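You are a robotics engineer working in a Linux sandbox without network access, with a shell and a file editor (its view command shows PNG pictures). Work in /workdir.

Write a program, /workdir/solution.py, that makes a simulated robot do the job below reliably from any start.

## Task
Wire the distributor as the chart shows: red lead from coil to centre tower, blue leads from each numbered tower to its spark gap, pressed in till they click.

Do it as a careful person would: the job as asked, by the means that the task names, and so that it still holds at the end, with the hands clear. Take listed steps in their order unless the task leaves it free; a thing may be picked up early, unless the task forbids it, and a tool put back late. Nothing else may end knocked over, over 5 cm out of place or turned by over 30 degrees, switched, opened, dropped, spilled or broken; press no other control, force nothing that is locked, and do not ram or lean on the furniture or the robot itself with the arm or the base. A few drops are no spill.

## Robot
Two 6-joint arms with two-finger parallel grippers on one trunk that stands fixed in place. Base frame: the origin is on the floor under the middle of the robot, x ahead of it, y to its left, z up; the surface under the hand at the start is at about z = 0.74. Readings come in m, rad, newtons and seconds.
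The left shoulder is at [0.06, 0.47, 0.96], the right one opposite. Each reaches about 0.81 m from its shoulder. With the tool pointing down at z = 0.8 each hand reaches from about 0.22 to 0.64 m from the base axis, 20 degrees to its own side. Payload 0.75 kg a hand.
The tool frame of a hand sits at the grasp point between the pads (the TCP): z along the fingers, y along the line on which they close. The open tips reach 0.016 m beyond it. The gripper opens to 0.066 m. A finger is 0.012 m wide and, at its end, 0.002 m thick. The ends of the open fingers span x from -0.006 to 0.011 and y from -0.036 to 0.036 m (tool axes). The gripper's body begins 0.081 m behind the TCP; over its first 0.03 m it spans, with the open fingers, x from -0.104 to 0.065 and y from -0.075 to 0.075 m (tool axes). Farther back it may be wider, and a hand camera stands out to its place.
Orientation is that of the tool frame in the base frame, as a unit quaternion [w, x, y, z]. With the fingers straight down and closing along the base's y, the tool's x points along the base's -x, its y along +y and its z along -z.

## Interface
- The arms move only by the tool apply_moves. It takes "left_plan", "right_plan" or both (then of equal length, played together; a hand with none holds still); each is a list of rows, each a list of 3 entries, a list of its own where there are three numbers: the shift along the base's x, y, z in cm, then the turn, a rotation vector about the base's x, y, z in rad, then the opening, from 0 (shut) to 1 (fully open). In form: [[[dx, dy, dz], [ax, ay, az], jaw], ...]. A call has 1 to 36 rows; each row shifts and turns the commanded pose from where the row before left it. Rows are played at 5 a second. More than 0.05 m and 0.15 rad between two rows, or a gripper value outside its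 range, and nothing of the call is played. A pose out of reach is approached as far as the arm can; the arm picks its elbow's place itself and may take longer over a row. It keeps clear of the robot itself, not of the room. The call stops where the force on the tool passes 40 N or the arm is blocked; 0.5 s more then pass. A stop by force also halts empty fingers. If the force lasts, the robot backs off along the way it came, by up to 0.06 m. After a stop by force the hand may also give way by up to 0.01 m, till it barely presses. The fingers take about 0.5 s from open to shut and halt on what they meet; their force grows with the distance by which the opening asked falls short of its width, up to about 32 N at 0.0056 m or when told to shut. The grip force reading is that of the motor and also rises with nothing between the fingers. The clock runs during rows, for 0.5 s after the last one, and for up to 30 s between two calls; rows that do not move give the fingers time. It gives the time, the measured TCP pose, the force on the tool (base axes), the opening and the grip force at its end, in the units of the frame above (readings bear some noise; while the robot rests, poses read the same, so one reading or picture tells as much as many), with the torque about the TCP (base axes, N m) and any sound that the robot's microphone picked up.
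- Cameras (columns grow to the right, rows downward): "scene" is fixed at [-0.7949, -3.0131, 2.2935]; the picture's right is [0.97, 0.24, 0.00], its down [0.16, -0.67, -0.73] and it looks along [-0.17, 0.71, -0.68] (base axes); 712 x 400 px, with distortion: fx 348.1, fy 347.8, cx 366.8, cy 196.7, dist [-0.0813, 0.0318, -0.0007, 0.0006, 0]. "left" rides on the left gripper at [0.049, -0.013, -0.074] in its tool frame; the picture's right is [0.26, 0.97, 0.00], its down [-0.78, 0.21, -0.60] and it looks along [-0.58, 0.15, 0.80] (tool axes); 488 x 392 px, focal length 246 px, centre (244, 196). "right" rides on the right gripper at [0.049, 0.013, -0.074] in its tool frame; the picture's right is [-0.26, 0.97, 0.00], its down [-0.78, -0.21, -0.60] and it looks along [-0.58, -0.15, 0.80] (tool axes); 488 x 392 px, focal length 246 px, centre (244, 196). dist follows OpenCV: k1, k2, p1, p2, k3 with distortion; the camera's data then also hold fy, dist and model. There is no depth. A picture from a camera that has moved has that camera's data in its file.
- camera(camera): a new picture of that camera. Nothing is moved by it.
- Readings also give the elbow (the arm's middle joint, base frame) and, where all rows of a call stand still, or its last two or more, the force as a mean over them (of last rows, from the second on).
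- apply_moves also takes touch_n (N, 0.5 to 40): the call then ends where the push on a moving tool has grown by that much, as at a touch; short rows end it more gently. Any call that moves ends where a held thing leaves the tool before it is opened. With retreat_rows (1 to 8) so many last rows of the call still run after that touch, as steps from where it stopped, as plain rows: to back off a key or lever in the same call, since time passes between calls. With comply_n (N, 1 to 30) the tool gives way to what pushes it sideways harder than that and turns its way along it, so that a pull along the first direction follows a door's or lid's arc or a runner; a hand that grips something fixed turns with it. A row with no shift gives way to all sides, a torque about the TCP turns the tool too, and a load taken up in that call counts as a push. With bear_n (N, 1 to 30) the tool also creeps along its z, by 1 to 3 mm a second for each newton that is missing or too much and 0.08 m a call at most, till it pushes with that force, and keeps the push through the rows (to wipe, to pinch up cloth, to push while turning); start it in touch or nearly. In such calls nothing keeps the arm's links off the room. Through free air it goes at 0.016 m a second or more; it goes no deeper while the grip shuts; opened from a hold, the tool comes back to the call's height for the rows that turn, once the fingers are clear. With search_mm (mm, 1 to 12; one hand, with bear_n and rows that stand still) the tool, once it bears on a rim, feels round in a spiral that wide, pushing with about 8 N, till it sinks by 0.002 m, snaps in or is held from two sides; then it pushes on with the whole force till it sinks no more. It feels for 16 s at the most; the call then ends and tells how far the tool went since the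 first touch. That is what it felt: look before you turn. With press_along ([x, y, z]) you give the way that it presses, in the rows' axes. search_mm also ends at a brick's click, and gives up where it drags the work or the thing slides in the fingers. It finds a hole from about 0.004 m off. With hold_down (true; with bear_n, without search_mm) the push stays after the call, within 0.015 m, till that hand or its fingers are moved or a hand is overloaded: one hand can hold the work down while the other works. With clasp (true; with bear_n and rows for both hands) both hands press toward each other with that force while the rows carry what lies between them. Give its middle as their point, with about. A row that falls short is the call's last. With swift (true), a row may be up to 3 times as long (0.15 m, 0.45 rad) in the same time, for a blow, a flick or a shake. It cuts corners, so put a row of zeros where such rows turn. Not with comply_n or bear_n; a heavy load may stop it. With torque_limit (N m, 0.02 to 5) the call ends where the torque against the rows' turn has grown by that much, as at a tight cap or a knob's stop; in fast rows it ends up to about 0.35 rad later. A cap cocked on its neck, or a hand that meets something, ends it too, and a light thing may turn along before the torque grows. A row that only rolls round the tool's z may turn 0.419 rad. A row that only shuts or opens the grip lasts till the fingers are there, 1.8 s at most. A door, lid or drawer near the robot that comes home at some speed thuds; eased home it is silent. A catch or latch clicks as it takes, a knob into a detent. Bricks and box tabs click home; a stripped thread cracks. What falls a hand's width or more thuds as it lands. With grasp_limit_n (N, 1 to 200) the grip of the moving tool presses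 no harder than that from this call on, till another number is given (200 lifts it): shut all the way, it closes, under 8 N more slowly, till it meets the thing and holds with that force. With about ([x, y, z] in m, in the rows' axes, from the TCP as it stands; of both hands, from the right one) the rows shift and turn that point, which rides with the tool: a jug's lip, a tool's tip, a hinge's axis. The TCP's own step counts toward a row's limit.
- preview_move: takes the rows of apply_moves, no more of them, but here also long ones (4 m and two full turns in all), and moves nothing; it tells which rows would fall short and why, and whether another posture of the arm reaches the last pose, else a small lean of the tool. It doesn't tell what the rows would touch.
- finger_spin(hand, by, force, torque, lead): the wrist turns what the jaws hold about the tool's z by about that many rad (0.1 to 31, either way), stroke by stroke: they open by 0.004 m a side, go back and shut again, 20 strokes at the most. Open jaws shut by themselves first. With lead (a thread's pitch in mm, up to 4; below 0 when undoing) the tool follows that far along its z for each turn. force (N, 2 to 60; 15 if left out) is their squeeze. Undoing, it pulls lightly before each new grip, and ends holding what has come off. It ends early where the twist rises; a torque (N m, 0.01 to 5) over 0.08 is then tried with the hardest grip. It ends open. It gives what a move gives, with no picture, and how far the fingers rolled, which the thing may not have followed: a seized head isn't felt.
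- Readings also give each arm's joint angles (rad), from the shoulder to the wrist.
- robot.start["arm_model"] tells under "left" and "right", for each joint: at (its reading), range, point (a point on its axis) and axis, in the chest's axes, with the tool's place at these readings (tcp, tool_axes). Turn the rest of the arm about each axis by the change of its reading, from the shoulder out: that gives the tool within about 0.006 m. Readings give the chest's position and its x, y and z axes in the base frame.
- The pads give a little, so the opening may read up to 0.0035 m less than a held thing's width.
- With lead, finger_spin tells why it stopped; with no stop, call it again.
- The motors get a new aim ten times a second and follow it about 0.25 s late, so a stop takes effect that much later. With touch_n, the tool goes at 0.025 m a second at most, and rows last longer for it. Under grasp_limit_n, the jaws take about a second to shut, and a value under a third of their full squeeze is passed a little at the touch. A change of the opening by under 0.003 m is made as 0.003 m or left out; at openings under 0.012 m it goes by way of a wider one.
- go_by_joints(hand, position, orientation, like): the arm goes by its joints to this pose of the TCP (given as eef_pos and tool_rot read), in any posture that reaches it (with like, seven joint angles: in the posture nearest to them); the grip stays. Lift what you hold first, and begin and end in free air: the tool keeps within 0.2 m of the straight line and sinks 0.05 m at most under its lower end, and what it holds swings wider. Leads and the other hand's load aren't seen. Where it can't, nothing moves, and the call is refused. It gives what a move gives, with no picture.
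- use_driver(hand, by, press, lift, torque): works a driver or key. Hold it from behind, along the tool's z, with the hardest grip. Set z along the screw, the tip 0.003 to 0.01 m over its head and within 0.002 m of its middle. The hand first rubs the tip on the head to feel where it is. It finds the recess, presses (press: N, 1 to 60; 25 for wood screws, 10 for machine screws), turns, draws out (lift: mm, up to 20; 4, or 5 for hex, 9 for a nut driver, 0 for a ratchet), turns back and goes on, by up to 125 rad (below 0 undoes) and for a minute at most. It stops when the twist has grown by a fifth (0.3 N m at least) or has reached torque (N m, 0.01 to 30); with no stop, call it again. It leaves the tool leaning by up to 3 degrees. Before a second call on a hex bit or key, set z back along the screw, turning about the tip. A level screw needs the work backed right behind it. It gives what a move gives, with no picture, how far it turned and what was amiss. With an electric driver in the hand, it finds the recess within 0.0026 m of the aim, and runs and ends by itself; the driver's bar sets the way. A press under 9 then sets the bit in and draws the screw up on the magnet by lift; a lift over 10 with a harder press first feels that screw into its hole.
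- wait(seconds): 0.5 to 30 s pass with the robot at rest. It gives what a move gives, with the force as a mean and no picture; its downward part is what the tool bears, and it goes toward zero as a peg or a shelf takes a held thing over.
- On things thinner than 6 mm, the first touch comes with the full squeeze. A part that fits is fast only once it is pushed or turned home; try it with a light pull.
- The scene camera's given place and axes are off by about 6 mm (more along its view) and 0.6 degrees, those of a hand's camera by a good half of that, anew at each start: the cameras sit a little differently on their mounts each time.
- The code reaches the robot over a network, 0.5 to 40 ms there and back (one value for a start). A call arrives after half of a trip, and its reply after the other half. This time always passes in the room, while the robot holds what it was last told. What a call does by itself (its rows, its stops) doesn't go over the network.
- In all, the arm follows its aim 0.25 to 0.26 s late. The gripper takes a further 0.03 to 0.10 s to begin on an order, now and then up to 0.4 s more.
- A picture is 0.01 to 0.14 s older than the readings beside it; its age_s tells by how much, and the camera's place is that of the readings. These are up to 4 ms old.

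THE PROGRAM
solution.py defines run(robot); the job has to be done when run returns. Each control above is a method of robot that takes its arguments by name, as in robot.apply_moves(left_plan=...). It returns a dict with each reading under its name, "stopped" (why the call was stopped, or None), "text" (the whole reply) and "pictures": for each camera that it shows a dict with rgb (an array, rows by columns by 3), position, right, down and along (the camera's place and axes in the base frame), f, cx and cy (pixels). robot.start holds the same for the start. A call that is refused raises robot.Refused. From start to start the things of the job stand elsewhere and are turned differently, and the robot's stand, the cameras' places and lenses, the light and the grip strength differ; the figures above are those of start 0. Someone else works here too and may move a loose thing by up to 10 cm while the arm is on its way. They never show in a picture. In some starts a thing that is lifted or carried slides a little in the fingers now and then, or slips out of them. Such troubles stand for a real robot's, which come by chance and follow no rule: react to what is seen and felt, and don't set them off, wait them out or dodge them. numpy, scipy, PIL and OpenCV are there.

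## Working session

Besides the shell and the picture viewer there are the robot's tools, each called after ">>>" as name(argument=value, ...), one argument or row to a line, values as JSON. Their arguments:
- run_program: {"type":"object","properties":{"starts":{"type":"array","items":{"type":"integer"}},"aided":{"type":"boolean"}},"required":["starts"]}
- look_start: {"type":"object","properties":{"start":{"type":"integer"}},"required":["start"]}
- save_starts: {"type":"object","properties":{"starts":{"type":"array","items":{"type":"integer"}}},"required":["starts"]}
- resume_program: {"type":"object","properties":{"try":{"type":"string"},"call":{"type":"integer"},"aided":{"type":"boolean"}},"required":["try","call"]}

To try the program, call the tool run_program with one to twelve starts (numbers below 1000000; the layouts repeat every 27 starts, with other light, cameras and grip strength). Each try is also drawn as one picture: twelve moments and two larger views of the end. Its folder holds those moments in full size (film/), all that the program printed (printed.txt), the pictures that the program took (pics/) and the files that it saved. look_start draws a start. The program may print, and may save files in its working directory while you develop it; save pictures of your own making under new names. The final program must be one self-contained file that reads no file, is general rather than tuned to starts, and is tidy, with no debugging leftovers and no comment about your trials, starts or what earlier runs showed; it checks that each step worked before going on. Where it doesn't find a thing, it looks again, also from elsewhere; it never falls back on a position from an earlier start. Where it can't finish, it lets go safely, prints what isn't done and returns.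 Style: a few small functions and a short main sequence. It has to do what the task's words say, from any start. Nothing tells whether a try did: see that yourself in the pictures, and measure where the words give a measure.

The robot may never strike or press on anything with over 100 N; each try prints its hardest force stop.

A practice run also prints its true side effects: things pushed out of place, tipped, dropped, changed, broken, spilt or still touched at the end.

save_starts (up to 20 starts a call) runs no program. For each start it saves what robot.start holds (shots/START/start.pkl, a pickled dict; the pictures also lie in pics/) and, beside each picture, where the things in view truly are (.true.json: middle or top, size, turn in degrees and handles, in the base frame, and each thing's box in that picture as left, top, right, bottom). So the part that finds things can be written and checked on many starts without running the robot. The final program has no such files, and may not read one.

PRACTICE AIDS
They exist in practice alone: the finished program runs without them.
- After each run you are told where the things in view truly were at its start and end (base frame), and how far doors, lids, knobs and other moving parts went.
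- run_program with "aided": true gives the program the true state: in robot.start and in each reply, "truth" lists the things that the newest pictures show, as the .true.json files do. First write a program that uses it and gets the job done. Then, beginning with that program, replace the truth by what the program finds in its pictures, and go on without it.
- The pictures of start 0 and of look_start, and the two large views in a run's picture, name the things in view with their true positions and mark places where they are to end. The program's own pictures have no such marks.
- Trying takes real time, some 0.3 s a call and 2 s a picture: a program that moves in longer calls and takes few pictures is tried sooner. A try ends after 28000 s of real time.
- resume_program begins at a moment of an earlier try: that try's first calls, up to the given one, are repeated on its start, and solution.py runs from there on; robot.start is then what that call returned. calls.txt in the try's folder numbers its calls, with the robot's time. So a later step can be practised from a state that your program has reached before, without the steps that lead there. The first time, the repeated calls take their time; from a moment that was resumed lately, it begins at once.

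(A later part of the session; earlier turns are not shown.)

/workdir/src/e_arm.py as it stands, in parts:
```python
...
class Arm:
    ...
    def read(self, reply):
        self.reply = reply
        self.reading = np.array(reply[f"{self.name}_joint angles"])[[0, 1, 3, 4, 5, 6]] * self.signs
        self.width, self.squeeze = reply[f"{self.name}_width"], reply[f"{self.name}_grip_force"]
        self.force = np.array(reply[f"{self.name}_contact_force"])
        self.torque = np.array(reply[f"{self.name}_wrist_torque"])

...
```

View /workdir/pics/a.png

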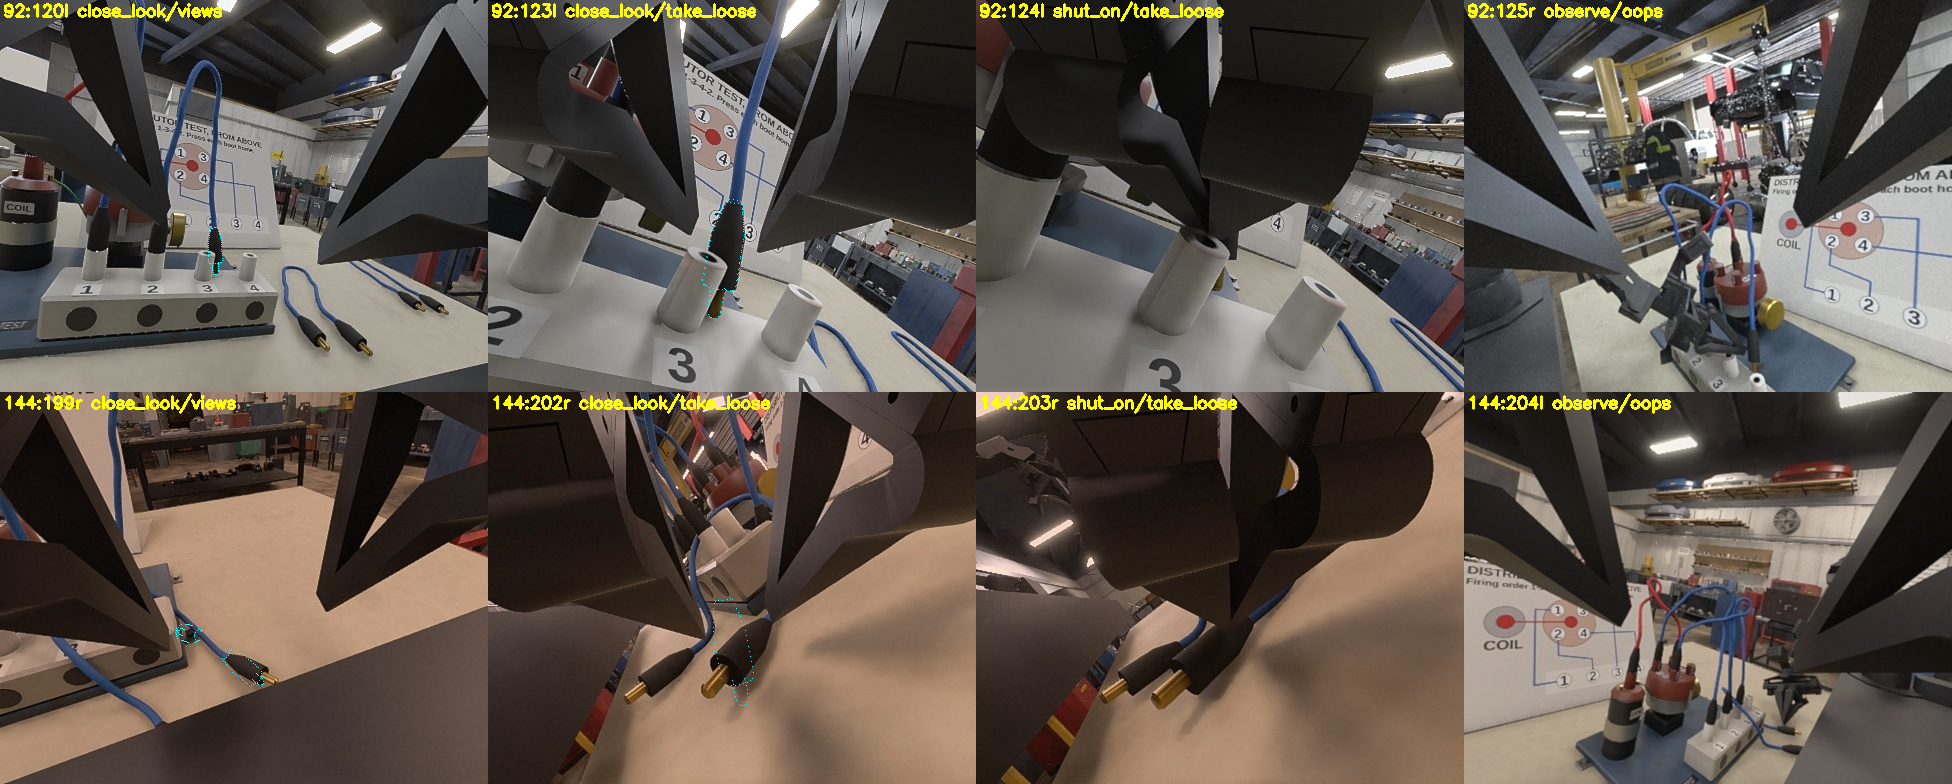

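```bash
cd /workdir && cat > dev/stat3.py <<'E'
import glob,re,sys,numpy as np
num=lambda s:[float(x) for x in re.findall(r'-?\d+\.?\d*',s)]
rows=[]
for d in sorted(glob.glob('/workdir/runs/*_start*')):
    run=d.split('/')[-1]
    if int(run[:3])<34: continue
    try: L=open(d+'/notes.txt').read().split('\n')
    except: continue
    cur=None; lead=None
    for l in L:
        w=l.split()
        if len(w)<3: continue
        if w[2]=='=====':
            if w[3]!=lead: cur=None
            lead=w[3]
        if w[2]=='free' and 'unseen' not in l: cur=dict(run=run.replace('_start',':')[1:],lead=lead,f=num(l.split('free')[1])[:3],t='',take=None); rows.append(cur)
        elif cur:
            if w[2]=='plan': cur['cost']=num(l.split('cost')[1])[0]; cur['exp']=num(l.split('cost')[1])[1:4]
            if w[2]=='entry' and 'h' not in cur: cur['h']=int(w[-3])
            if w[2]=='take' and not cur['take']: cur['take']=num(l.split('take')[1])[:3]; cur['tc']=w[3]+' $%d h%d'%tuple(num(l.split('cost')[1])[:2])
            if w[2]=='draw': cur['t']+='D'
            if w[2]=='OOPS':
                if 'awkward' in l: rows.pop(); cur=None
                else: cur['t']+='X'
I=lambda v:','.join(str(int(x)) for x in v)
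if __name__=='__main__':
  for r in sorted([r for r in rows if r['lead']==sys.argv[1] and 'h' in r and r['take']],key=lambda r:(r['f'][1]>0,r['h']+np.degrees(np.arctan2(r['f'][1],r['f'][0])))):
    a=r['h']+np.degrees(np.arctan2(r['f'][1],r['f'][0]))
    print(r['run'],I(r['f']),'h%d a%d $%d'%(r['h'],a,r['cost']),'>',I(r['take']),r['tc'],r['t'][:5])
E
python3 dev/stat3.py 2; grep -n "BOXES\|ROUND_PARTS\|SOCKETS" -A2 src/c_board.py | head -20
```

```text
34:17 0,-75,-119 h6 a-84 $15 > -99,-112,66 l $4 h-13 
45:13 -32,-60,-120 h42 a-76 $16 > -94,-104,67 l $4 h14 
50:40 -27,-62,-109 h46 a-67 $14 > -115,-95,27 l $22 h-37 
34:15 -11,-91,-146 h31 a-65 $12 > -49,-97,78 r $12 h108 
58:114 -20,-79,-97 h40 a-64 $14 > -48,-89,77 l $14 h-25 
58:82 -8,-65,-82 h35 a-62 $12 > -97,-92,66 l $4 h-11 
45:6 -13,-71,-92 h40 a-60 $13 > -44,-83,77 l $8 h-7 
50:34 -8,-73,-93 h36 a-60 $13 > -97,-76,66 l $3 h3 
34:24 -4,-56,-76 h35 a-59 $13 > -97,-89,66 l $6 h-24 
51:76 -4,-62,-85 h35 a-58 $12 > -96,-91,65 l $3 h-4 
34:18 2,-60,-76 h30 a-58 $12 > -57,-120,100 l $6 h-16 
34:0 -3,-62,-79 h35 a-57 $10 > -97,-81,66 l $3 h-4 
46:27 -3,-62,-84 h35 a-57 $12 > -96,-89,66 l $3 h3 
45:12 -4,-65,-86 h36 a-57 $12 > -97,-75,66 l $3 h-4 
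46:50 13,-59,-83 h21 a-56 $14 > -98,-89,66 l $4 h-11 
58:56 -7,-64,-84 h40 a-56 $12 > -95,-85,66 l $3 h4 
51:41 -5,-77,-130 h40 a-53 $13 > -94,-123,66 l $4 h8 
45:9 -4,-68,-84 h40 a-53 $11 > -96,-76,66 l $3 h4 
51:47 3,-71,-122 h36 a-51 $12 > -115,-111,27 l $6 h2 
58:172 -3,-70,-89 h41 a-51 $11 > -96,-83,66 l $3 h3 
58:144 -1,-64,-84 h40 a-50 $11 > -97,-110,70 l $3 h-12 
45:7 16,-67,-84 h26 a-50 $12 > -97,-86,66 l $4 h21 
45:16 0,-59,-82 h40 a-50 $10 > -96,-82,66 l $3 h10 
58:61 0,-63,-82 h40 a-50 $10 > -95,-73,66 l $3 h4 
45:11 -1,-72,-98 h41 a-49 $12 > -46,-86,77 l $10 h-13 XDXDX
51:43 -4,-82,-160 h44 a-48 $13 > -111,-119,26 l $10 h0 
34:2 -106,-78,-72 h95 a-48 $11 > -9,-36,39 l $15 h37 XDXXX
46:53 -4,-70,-90 h45 a-48 $12 > -51,-87,80 r $13 h117 X
45:20 9,-75,-133 h36 a-47 $11 > -94,-118,68 l $4 h-1 
50:65 3,-76,-127 h41 a-46 $11 > -94,-121,67 l $3 h15 
46:36 -2,-71,-89 h45 a-46 $11 > -95,-87,67 l $3 h11 
50:63 0,-70,-89 h45 a-45 $11 > -94,-90,66 l $3 h12 
58:92 7,-72,-92 h41 a-43 $11 > -51,-91,77 l $16 h-31 XXXXX
46:45 8,-68,-97 h41 a-42 $15 > -39,-83,77 l $11 h-13 
45:14 10,-72,-136 h40 a-42 $12 > -94,-114,66 l $4 h4 
42:2 4,-66,-89 h45 a-41 $12 > -95,-91,66 l $3 h11 
58:117 4,-66,-86 h45 a-41 $11 > -71,-95,77 l $9 h45 
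51:90 33,-47,-73 h15 a-39 $10 > -99,-95,65 l $3 h-24 
46:38 13,-67,-90 h41 a-38 $11 > -49,-88,78 l $12 h19 XX
46:33 14,-63,-84 h40 a-37 $11 > -97,-87,68 l $3 h2 
58:87 9,-66,-88 h45 a-37 $11 > -95,-89,66 l $3 h10 
34:6 27,-54,-182 h28 a-35 $11 > -87,-96,64 l $9 h32 XXDXX
50:60 13,-66,-84 h45 a-33 $11 > -68,-95,77 r $17 h92 X
50:29 20,-63,-81 h45 a-27 $11 > -51,-91,77 l $16 h-31 X
42:19 -6,-67,-84 h68 a-27 $18 > -47,-152,69 r $13 h112 
34:1 -12,-72,-87 h74 a-25 $20 > -42,-152,70 r $12 h112 
51:35 33,72,-69 h79 a144 $6 > -123,-27,28 l $4 h42 
46:52 21,71,-87 h75 a148 $8 > -126,2,28 l $6 h-49 
42:22 14,71,-98 h75 a153 $9 > -117,-19,26 l $11 h37 
42:1 -44,56,-145 h26 a154 $17 > -138,1,28 l $4 h36 XXDXX
58:62 19,79,-85 h78 a154 $7 > -102,-343,10 r $28 h91 DXDX
46:31 -2,66,-77 h65 a156 $8 > -122,3,28 l $7 h-43 
50:28 -45,60,-143 h30 a156 $15 > -143,-7,27 l $5 h-76 
51:55 -45,57,-142 h31 a159 $16 > -139,-7,25 l $5 h35 XX
34:4 -6,67,-83 h65 a160 $8 > -123,3,27 l $8 h-49 
50:49 -69,31,-139 h5 a160 $12 > -116,-4,29 l $7 h-2 XXXX
45:8 -1,66,-95 h77 a167 $8 > -120,-23,29 l $6 h37 
51:145 2,65,-84 h80 a168 $10 > -109,-34,21 l $18 h5 XD
34:5 -12,66,-91 h75 a175 $13 > -126,-6,27 l $9 h-49 
34:10 -7,63,-82 h80 a176 $10 > -126,-55,27 l $16 h-78 X
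51:127 -3,66,-85 h86 a178 $18 > -126,-20,26 l $22 h-91 
42:10 -9,64,-85 h81 a179 $12 > -124,-48,28 l $11 h-78 
50:32 -7,61,-87 h84 a180 $9 > -127,-10,28 l $5 h-43 
50:30 -5,70,-80 h96 a190 $16 > -128,-29,26 l $16 h-66 X
46:48 -4,69,-111 h99 a192 $11 > -127,-50,28 l $3 h-49 
42:3 -2,73,-91 h101 a192 $14 > -127,-41,27 r $17 h-78 X
51:39 -6,67,-95 h106 a201 $10 > -102,-153,66 l $8 h9 
5:SOCKETS = {"coil": (48.5, 118, 145), "centre tower": (48.5, 13, 148),
6-           "tower 1": (72.5, 37, 142), "tower 2": (24.5, 37, 142),
7-           "tower 3": (72.5, -11, 142), "tower 4": (24.5, -11, 142),
--
10:POSTS = [(x, y, POST_FEET[name.split()[0]], z, 9.3, 9) for name, (x, y, z) in SOCKETS.items()]
11-BODIES = [(48.5, 13, 88.5, 122, 50, 46.3), (48.5, 13, 61, 88.5, 43.7, 43.7),
12-          (48.5, 118, 14, 109, 27.6, 27.6), (48.5, 118, 109, 118, 27.6, 20.4)]
13:ROUND_PARTS = np.array(POSTS + BODIES) * MM                      # x, y, foot, top, radius at foot and top
14:BOXES = np.array([[(-101.6, -159.6, 0), (104.4, 156.3, 14)], [(-101.5, -157.8, 14), (-42.2, 57.4, 49.6)]]) * MM
15-
16-
--
19:    for x, y, z0, z1, r0, r1 in ROUND_PARTS:
20-        count = 16 if r0 < 0.02 else 36
21-        parts += [circle(np.array([x, y, z0]), r0, count), circle(np.array([x, y, z1]), r1, count)]
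22:    for name, top in SOCKETS.items():
23-        parts.append(circle(np.array(top) * MM, 3.7 * MM, 12))
24-        if name.startswith("gap"):
--
27:    for (x0, y0, _), (x1, y1, z) in BOXES:
```

```bash
cd /workdir && wc -l src/*.py && cat src/i_main.py
```

```text
    71 src/a_head.py
    98 src/b_view.py
   137 src/c_board.py
   175 src/d_boot.py
   232 src/e_arm.py
   251 src/f_bench.py
   500 src/g_grip.py
   249 src/h_plug.py
   321 src/i_main.py
  2034 total

# ---------------------------------------------------------------- one lead

def usual_costs(bench, arm):
    """How awkward a lead without kinks is to plug in, for each side on which its free boot may hang; 0 is for unknown."""
    costs = {side: plan(bench, arm, usual_grip(), usual_free_boot(usual_grip(), bench.lead.colour, side))[0] for side in (1, -1)}
    return {**costs, 0: max(costs.values())}


def choose_boot(bench, arm, boots):
    """The lying boot that suits the lead best, how its lead lies and the slant of the grip. A steep grip only serves to move a lead."""
    lies, costs = how_they_lie(boots), usual_costs(bench, arm)
    tilts = {0: 9, -20 * DEG: 10, **{tilt: cost for (_, tilt), (cost, _) in onward_costs(bench, [arm], bench.lead.sockets[0]).items()}}
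    choices = []
    for boot in boots:
        _, side, bend, untidy, crossed = lies[boot]
        cost = (min(costs[side] - min(costs.values()), 4) + 8 * ramp(-side * bend, 3 * DEG, 9 * DEG) + 0.5 * untidy + 6 * boot.clutter
                + 7 * (crossed and bench.lead is LEADS[2])
                + 4 * (1 - boot.agree) + 8 * boot.tip[0] + 10 * abs(boot.tip[1] - bench.board.origin[1]) - 20 * draped(bench, boot)
                + 4 * bench.failures("boot", boot.tip, 0.025) ** 2 + sum(5 * (np.linalg.norm(boot.tip - tip) < near) for tip in bench.awkward for near in (0.025, 0.09))
                + 30 * (arm is bench.left and boot.colour == "blue" and boot.tip[1] < bench.board.origin[1]))
        choices += [(cost + extra, table_grip(boot, tilt), boot, lies[boot], tilt) for tilt, extra in tilts.items()]
    note([(b.colour, b.at(.027)[:2], round(bearing(b.axis) / DEG), b.clutter, int(lies[b].side), round(lies[b].bend / DEG), lies[b].untidy) for b in boots])
    return bench.easiest(arm, choices, 0.004, 0, 0.028)[2:]


def clear_board(bench, arm, colour):
    """Moves a lead that has fallen on the board to the table."""
    heading, middle = bench.heading(arm, 50), bench.board.world(np.array([-0.03, 0.05 * arm.side, 0.05]))
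    boot = find_loose(bench, arm, middle, 0.22, colour, heading)
    if boot:
        take_loose(bench, boot, loose_grip(bench, boot, {(arm, tilt): (0, heading) for tilt in TILTS}))
        arm.go(*bench.nearly(arm, np.r_[arm.pose()[0][:2], 1.02], arm.pose()[1]), 1, 0.03)
        put_down(bench, arm)


def fetch(bench, arm, lead):
    """Takes a lead by one of its boots; what lies in the way is moved first."""
    bench.use(arm)
    due = sum(name not in bench.plugged for other in LEADS if other[:2] == lead[:2] for name in other.sockets)
    tidied, bench.slung = bool(bench.failed), 0
    for x in (0.22, 0.22, 0.36, 0.22, 0.22):
        bench.lying = boots_on_table(bench, arm, x)
        boots = [boot for boot in bench.lying if boot.colour == lead.colour]
        on_top = [other for other in bench.lying for boot in boots if boot.tangled and not tidied
                  and other.colour == "blue" and np.linalg.norm(other.at(0.14) - boot.at(0.027)) < 0.13]
        if len(boots) < due - 1 and bench.dropped:
            bench.dropped = False
            clear_board(bench, arm, lead.colour)
        elif boots:
            boot, lie, tilt = choose_boot(bench, arm, list(set(on_top)) or boots)
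            note('chosen', boot.colour, boot.at(.027), round(tilt / DEG))
            bench.choice, bench.side, others = ("boot", boot.tip), lie.side, bench.lying
            if pinned(bench, arm, boot):
                unpin(bench, arm, max(boot, lie.fellow or boot, key=lambda one: one.tip[1] * arm.side))
                continue
            bench.lying = [other for other in others if other not in (boot, lie.fellow)]
            pick_up(bench, arm, boot, tilt, others)
            lift_lead(bench, arm, boot, lie.crossed)
            if tilt > 0 and not on_top:
                return
            put_down(bench, arm)
            tidied = True
    bench.dropped = True
    raise Trouble(f"no {lead.colour} lead can be taken")


def settled(bench, boot, entry):
    """Where a hanging boot ends when the other is carried into its socket: its pin slides little on what it meets squarely."""
    def blocked(tips, depth=0.0):
        return np.all([(bench.clearances(tips + step) <= 0) | (tips[:, 2] + step[2] < TABLE)
                       for step in depth * np.array([EX, -EX, EY, -EY, EZ])], axis=0)

    height = 0.034 + entry.rise
    tips = np.array([*[boot.tip + lift * EZ for lift in np.arange(0, height + 0.004, 0.004)],
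                     *[way_back(boot.tip + height * EZ, entry, distance) for distance in np.arange(0, 0.11, 0.005)],
                     *[way_back(boot.tip + lift * EZ, entry, 0.11) for lift in np.arange(height, 0.32, 0.004)]])
    tips = tips[np.flatnonzero(blocked(tips, 0.008)).max(initial=0):]
    tip = tips[blocked(tips).argmin()]
    for axis in bench.board.axes.T[:2]:
        slide = np.linspace(tip, tip + 0.5 * axis * ((boot.tip - tip) @ axis), 10)
        tip = tip if blocked(slide).any() else slide[-1]
    spin = turn(np.cross(boot.axis, (boot.tip - tip) * [1, 1, 0]) / 0.22)
    return Boot(tip, spin @ boot.axis, boot.colour, boot.tail @ spin.T)


def hanging_cost(bench, boot, entry, other):
    """How badly a free boot would hang: against the board, among the cables, behind the hand, or so that the lead must twist."""
    top, rest = bench.board.socket(entry.socket), settled(bench, boot, entry)
    leg, lift = np.array([rest.at(s) for s in (0.02, 0.04, 0.07, 0.11, 0.15)]), rest.tip[2] - boot.tip[2]
    pinch = max(ramp(np.hypot(*(boot.at(0.04) - bench.board.socket(name))[:2]), 0.04, 0.02) for name in (entry.socket, *bench.plugged))
    twist = wrap(bearing(boot.at(0.054) - top) - bearing(bench.board.socket(other) - top))
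    lies_down = ramp(lift, 0.04, 0.07)
    cramped = ramp(bench.room(leg[:3] + 0.04 * lies_down * EZ, 0.004), 0.012 + 0.04 * lies_down, -0.008)
    return (2 * min(lift / 0.04, 1.5) ** 2 + 6 * cramped + 0.6 * twist ** 2 + 10 * pinch + 6 * ramp(rest.at(0.03)[0], 0.3, 0.25)
            + 8 * ramp((top - boot.at(0.027)) @ level(entry.heading), 0.045, 0.07)
            + 3 * sum(bench.snag(leg - distance * level(entry.way), 0.008) for distance in (0, 0.03, 0.06)))


def plan(bench, arm, held, free):
    """The first socket and heading after which the free boot is best taken and plugged in, and where it will hang."""
    before, plans, most = bench.plugged, [], np.clip((held.tip - free.tip) @ held.axis - 0.083, 0, 0.1)
    for first, second in (bench.lead.sockets, bench.lead.sockets[::-1]):
        choices = []
        for entry, rise in product(entries(bench, arm, held, first), (most, 0) if most > 0.03 else (most,)):
            entry = entry._replace(rise=rise)
            boot = carried(free, *upright_pose(held, bench.board.socket(first) - PIN * EZ, entry.heading))
            cost = entry.cost + hanging_cost(bench, boot, entry, second) + 12 * first.startswith("tower") + 3 * first.startswith("centre")
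            choices.append((cost + 4 * (rise < most), entry, settled(bench, boot, entry)))
        bench.plugged = before + (first,)
        onward = onward_costs(bench, bench.arms, second)
        for cost, entry, boot in sorted(choices)[:12]:
            if not plans or cost < min(plans)[0]:
                plans.append((cost + loose_grip(bench, boot, onward, 10).cost, entry, boot))
        bench.plugged = before
    return min(plans)


def first_end(bench, arm):
    """Plugs in the held boot; a lead that hangs awkwardly is laid down again, to be taken otherwise or for a later gap."""
    free = free_boot(bench, arm) or usual_free_boot(arm.held, bench.lead.colour, bench.side or arm.side)
    ahead, aside, rise = upright_pose(arm.held, np.zeros(3), 0)[1] @ (free.at(0.027) - arm.held.at(0.027))
    bench.side, bench.slung = np.sign(free.at(0.15)[1]), np.sign(aside) * (ahead < -0.055)
    cost, entry, bench.expected = plan(bench, arm, arm.held, free)
    note('plan', entry.socket, round(entry.heading / DEG), 'cost', cost, (bench.board.local(bench.expected.at(0.027)) / MM).round(), bench.expected.axis.round(2))
    crossed_legs = bench.lead.colour == "blue" and rise > -0.06
    picky = bench.rejections <= (bench.lead in LEADS[2:4]) + crossed_legs
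    if (cost > 22 and bench.rejections < 4
            or picky and (crossed_legs or cost > 7 and cost > min(usual_costs(bench, arm).values()) + 6)):
        bench.rejections += 1
        put_down(bench, arm)
        bench.awkward.append(bench.choice[1])
        raise Trouble("the lead hangs awkwardly from this boot")
    bench.patience = max(cost, 6) + 8
    plug(bench, arm, entry)


def blackness(view, boot):
    return sample(colour_maps(view), view.project(boot.at(np.arange(0.03, 0.043, 0.002)[:, None]))[None])[0, :, 0].mean()


def filled(bench, arm, name):
    """Looks from three sides whether a boot stands in a socket."""
    boot, signs = Boot(bench.board.socket(name) - 0.011 * EZ, EZ), []
    bench.use(arm)
    for degrees in (15, 50, 85):
        if bench.aim_at(arm, boot.at(0.03), bench.heading(arm, degrees), 38 * DEG, 0.21):
            view, agree = bench.close_look(arm), 0
            with suppress(Trouble):
                agree = refind(view, boot, 0.006, lambda fit: np.r_[(fit.tip - boot.tip) / [0.002, 0.002, 0.006], (fit.axis - EZ) / 0.1], 0.3).agree
            signs.append(blackness(view, boot) * ramp(agree, 0.15, 0.55))
            note('filled', name, blackness(view, boot), agree)
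    return sum(signs) > 0.4 * len(signs)


def resume(bench, arm, name):
    """Looks whether a mishap has left the boot standing in its socket, and if so presses it home."""
    if filled(bench, arm, name):
        boot = Boot(bench.board.socket(name) - 0.011 * EZ, EZ, bench.lead.colour)
        grip = loose_grip(bench, boot, onward_costs(bench, bench.arms, name))
        take_loose(bench, boot, grip)
        plug(bench, grip.arm, *entries(bench, grip.arm, grip.arm.held, name, [bearing(grip.toward)]))
    bench.doubtful = None


def find_free_end(bench, lead, onward):
    """Looks for the free boot of a lead that is half in: where it should hang, and then as far as its cable reaches."""
    if bench.expected:
        grip, middle = loose_grip(bench, bench.expected, onward), bench.expected.at(0.027)
        heading = bearing(grip.toward + 0.3 * level(onward[grip.arm, TILT][1]))
        yield find_loose(bench, grip.arm, middle, 0.11, lead.colour, heading)
    own = getattr(bench, lead.hand)
    for arm, ahead, aside in ((own, -0.03, 0.08), (own, -0.1, -0.03), (bench.other(own), -0.03, 0.06), (own, 0.16, 0.06), (own, 0.03, 0.24)):
        middle = np.r_[bench.anchor()[:2] + [ahead, aside * arm.side], TABLE + 0.05]
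        yield find_loose(bench, arm, middle, 0.22, lead.colour, bench.heading(arm, 50))


def better_place(bench, boot, onward):
    """The way round the lead's first socket to where its free boot would be easier to take, as places of the pin."""
    anchor, choices = bench.anchor(), []
    for swing in np.array([-120, -90, -60, -30, 30, 60, 90, 120]) * DEG:
        arc = np.array([anchor + 0.085 * level(bearing(boot.tip - anchor) + share * swing) for share in (1 / 3, 2 / 3, 1)])
        plumb = arc[-1] - np.outer(np.arange(0, anchor[2] - TABLE, 0.002), EZ)
        foot = plumb[bench.clearances(plumb) > 0].min(axis=0, initial=2)
        if foot[2] < TABLE + 0.03 and bench.clearances(arc + 0.004 * EZ).min() > 0:
            cost = loose_grip(bench, Boot(foot, EZ), onward, 10).cost + abs(swing) + 30 * bench.snag(arc + 0.06 * EZ, 0.01)
            choices.append((cost, [*arc + 0.004 * EZ, foot]))
    if not choices:
        raise Trouble("there is no better place for the free boot")
    return min(choices, key=lambda choice: choice[0])[1]


def draw_out(bench, boot, onward):
    """Lifts a free boot that can't be got at by its cable, and stands it in a better place."""
    tips, along = better_place(bench, boot, onward), unit(boot.tail[-1] - boot.tail[-5])
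    piece = Boot(boot.tip + boot.tail[-3] - GRIP_AT * along, along)
    grip = loose_grip(bench, piece, {(arm, TILT): (-5 * arm.side * np.sign(tips[-1] - boot.tip)[1], bench.heading(arm, 60)) for arm in bench.arms})
    arm, (point, axes) = grip.arm, grip_pose(piece, grip.toward, TILT, 0.004)
    note('draw', arm.name, grip.cost, round(bearing(grip.toward) / DEG), (bench.board.local(np.array([boot.tip, point, *tips])) / MM).round().tolist())
    bench.use(arm)
    bench.choice, arm.opening = (arm.name, grip.toward), 0.036
    bench.need_room(arm, point, axes, arm.opening)
    bench.travel(arm, *bench.nearly(arm, point - 0.06 * axes[:, 2], axes))
    arm.go(point, axes, 0.6, 0.004)
    arm.grip(0)
    note('cable', arm.width / MM)
    if not 0.002 < arm.width < 0.011:
        raise Trouble("the fingers missed the cable")
    for tip in (np.r_[boot.tip[:2], tips[0][2]], *tips):
        arm.go(*bench.nearly(arm, point + tip - boot.tip, axes), 0.6, 0.015)
    bench.expected = Boot(tips[-1], EZ, boot.colour)
    arm.release(0.036)
    arm.go(*bench.nearly(arm, arm.pose()[0] - 0.06 * axes[:, 2], axes), 1, 0.03)


def second_end(bench, name):
    """Takes the free boot and plugs it in; where it is too hard to get at, it is only moved."""
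    onward = onward_costs(bench, bench.arms, name)
    boot = next(filter(None, find_free_end(bench, bench.lead, onward)), None)
    if not boot:
        raise Trouble(f"the free boot for the {name} can't be found")
    grip, bench.expected = loose_grip(bench, boot, onward), boot
    if grip.cost > bench.patience and len(boot.tail) and boot.colour == "blue":
        bench.patience += 10
        return draw_out(bench, boot, onward)
    bench.patience -= 3
    take_loose(bench, boot, grip)
    plug(bench, grip.arm, min(entries(bench, grip.arm, grip.arm.held, name)))


def put_back(bench, arm):
    """Takes a boot that is still held back to where it hung, or lays its lead on the table, unless it stands in its socket."""
    point, axes = arm.pose()
    stands = bench.doubtful and np.linalg.norm(arm.place(arm.held.at(PIN)) - bench.board.socket(bench.doubtful[1])) < 0.009
    if not arm.has_boot():
        bench.dropped = True
    elif not stands and np.linalg.norm(point - arm.taken_at[0]) > 0.015:
        arm.go(*bench.nearly(arm, point + 0.035 * EZ, axes), 0.5, 1)
        put_down(bench, arm) if bench.anchor() is None else bench.travel(arm, *arm.taken_at)


def get_clear(bench, arm, veer):
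    """Draws the open hand back along its fingers till it can leave the board on the level, and then away."""
    def room_from(start):
        return min(0.004, *[bench.room(*arm.balls(way_back(start, entry, d), axes, arm.opening)) for d in np.arange(0, 0.09, 0.015)])

    point, axes = arm.pose()
    heading = bearing(axes[:, 2] - axes[:, 0])
    entry = Entry(0, None, heading, heading - veer * arm.side)
    if bench.room(*arm.balls(point, axes, arm.opening)) < 0.06:
        arm.go(*bench.nearly(arm, max((point - back * axes[:, 2] for back in (0.015, 0.04, 0.07, 0.1)), key=room_from), axes), 0.7, 1)
    if any(np.linalg.norm(arm.pose()[0] - boot.tip) < 0.2 for boot in bench.seated()):
        withdraw(bench, arm, entry, 0.08)


def back_out(bench, arm):
    """After a mishap: puts back what is held, frees the hand and parks both arms."""
    bench.failed.append(bench.choice)
    bench.choice = None, None
    with suppress(Trouble):
        bench.dismiss_watcher()
    with suppress(Trouble):
        arm.relax()
        if arm.held is not None:
            put_back(bench, arm)
    for veer in (0, 0.8, -0.8):
        with suppress(Trouble):
            arm.release(max(arm.opening, 0.026))
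            get_clear(bench, arm, veer)
            bench.park(arm)
            return bench.park(bench.other(arm))


def wire(bench, lead):
    """Plugs in both ends of a lead, starting again from what is found after each mishap."""
    bench.begin(lead)
    arm = getattr(bench, lead.hand)
    while empty := [name for name in lead.sockets if name not in bench.plugged]:
        if len(bench.failed) >= TRIES:
            raise Trouble(f"the lead from the {lead.sockets[0]} to the {lead.sockets[1]} won't go in")
        try:
            mark(bench, lead)
            if bench.doubtful:
                resume(bench, *bench.doubtful)
            elif len(empty) == 2:
                fetch(bench, arm, lead)
                first_end(bench, arm)
            else:
                second_end(bench, *empty)
            if bench.anchor() is None:
                bench.park(bench.busy)
        except Trouble as trouble:
            oops(trouble)
            back_out(bench, bench.busy)


def inspect(bench, arm):
    """Looks the board over, and strikes off the sockets whose boot has come out again."""
    bench.use(arm)
    views = [bench.close_look(arm) for degrees in (35, 75)
             if bench.aim_at(arm, bench.board.world(np.array([-0.01, 0, 0.16])), bench.heading(arm, degrees), 40 * DEG, 0.36)]
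    note('inspect', [[round(blackness(view, boot), 1) for boot in bench.seated()] for view in views])
    bench.plugged = tuple(name for name, boot in zip(bench.plugged, bench.seated())
                          if any(blackness(view, boot) > 0.3 for view in views) or any(filled(bench, hand, name) for hand in bench.arms))
    bench.park(arm)


def run(robot):
    bench = Bench(robot)
    try:
        bench.survey()
        for _ in range(2):
            if len(bench.plugged) < len(SOCKETS):
                for lead in LEADS:
                    wire(bench, lead)
                for arm in bench.arms:
                    inspect(bench, arm)
    except Trouble as trouble:
        print(f"Stopped: {trouble}")
    empty = [name for name in SOCKETS if name not in bench.plugged]
    print(f"Not wired: {', '.join(empty)}" if empty else "All five leads are in.")
```

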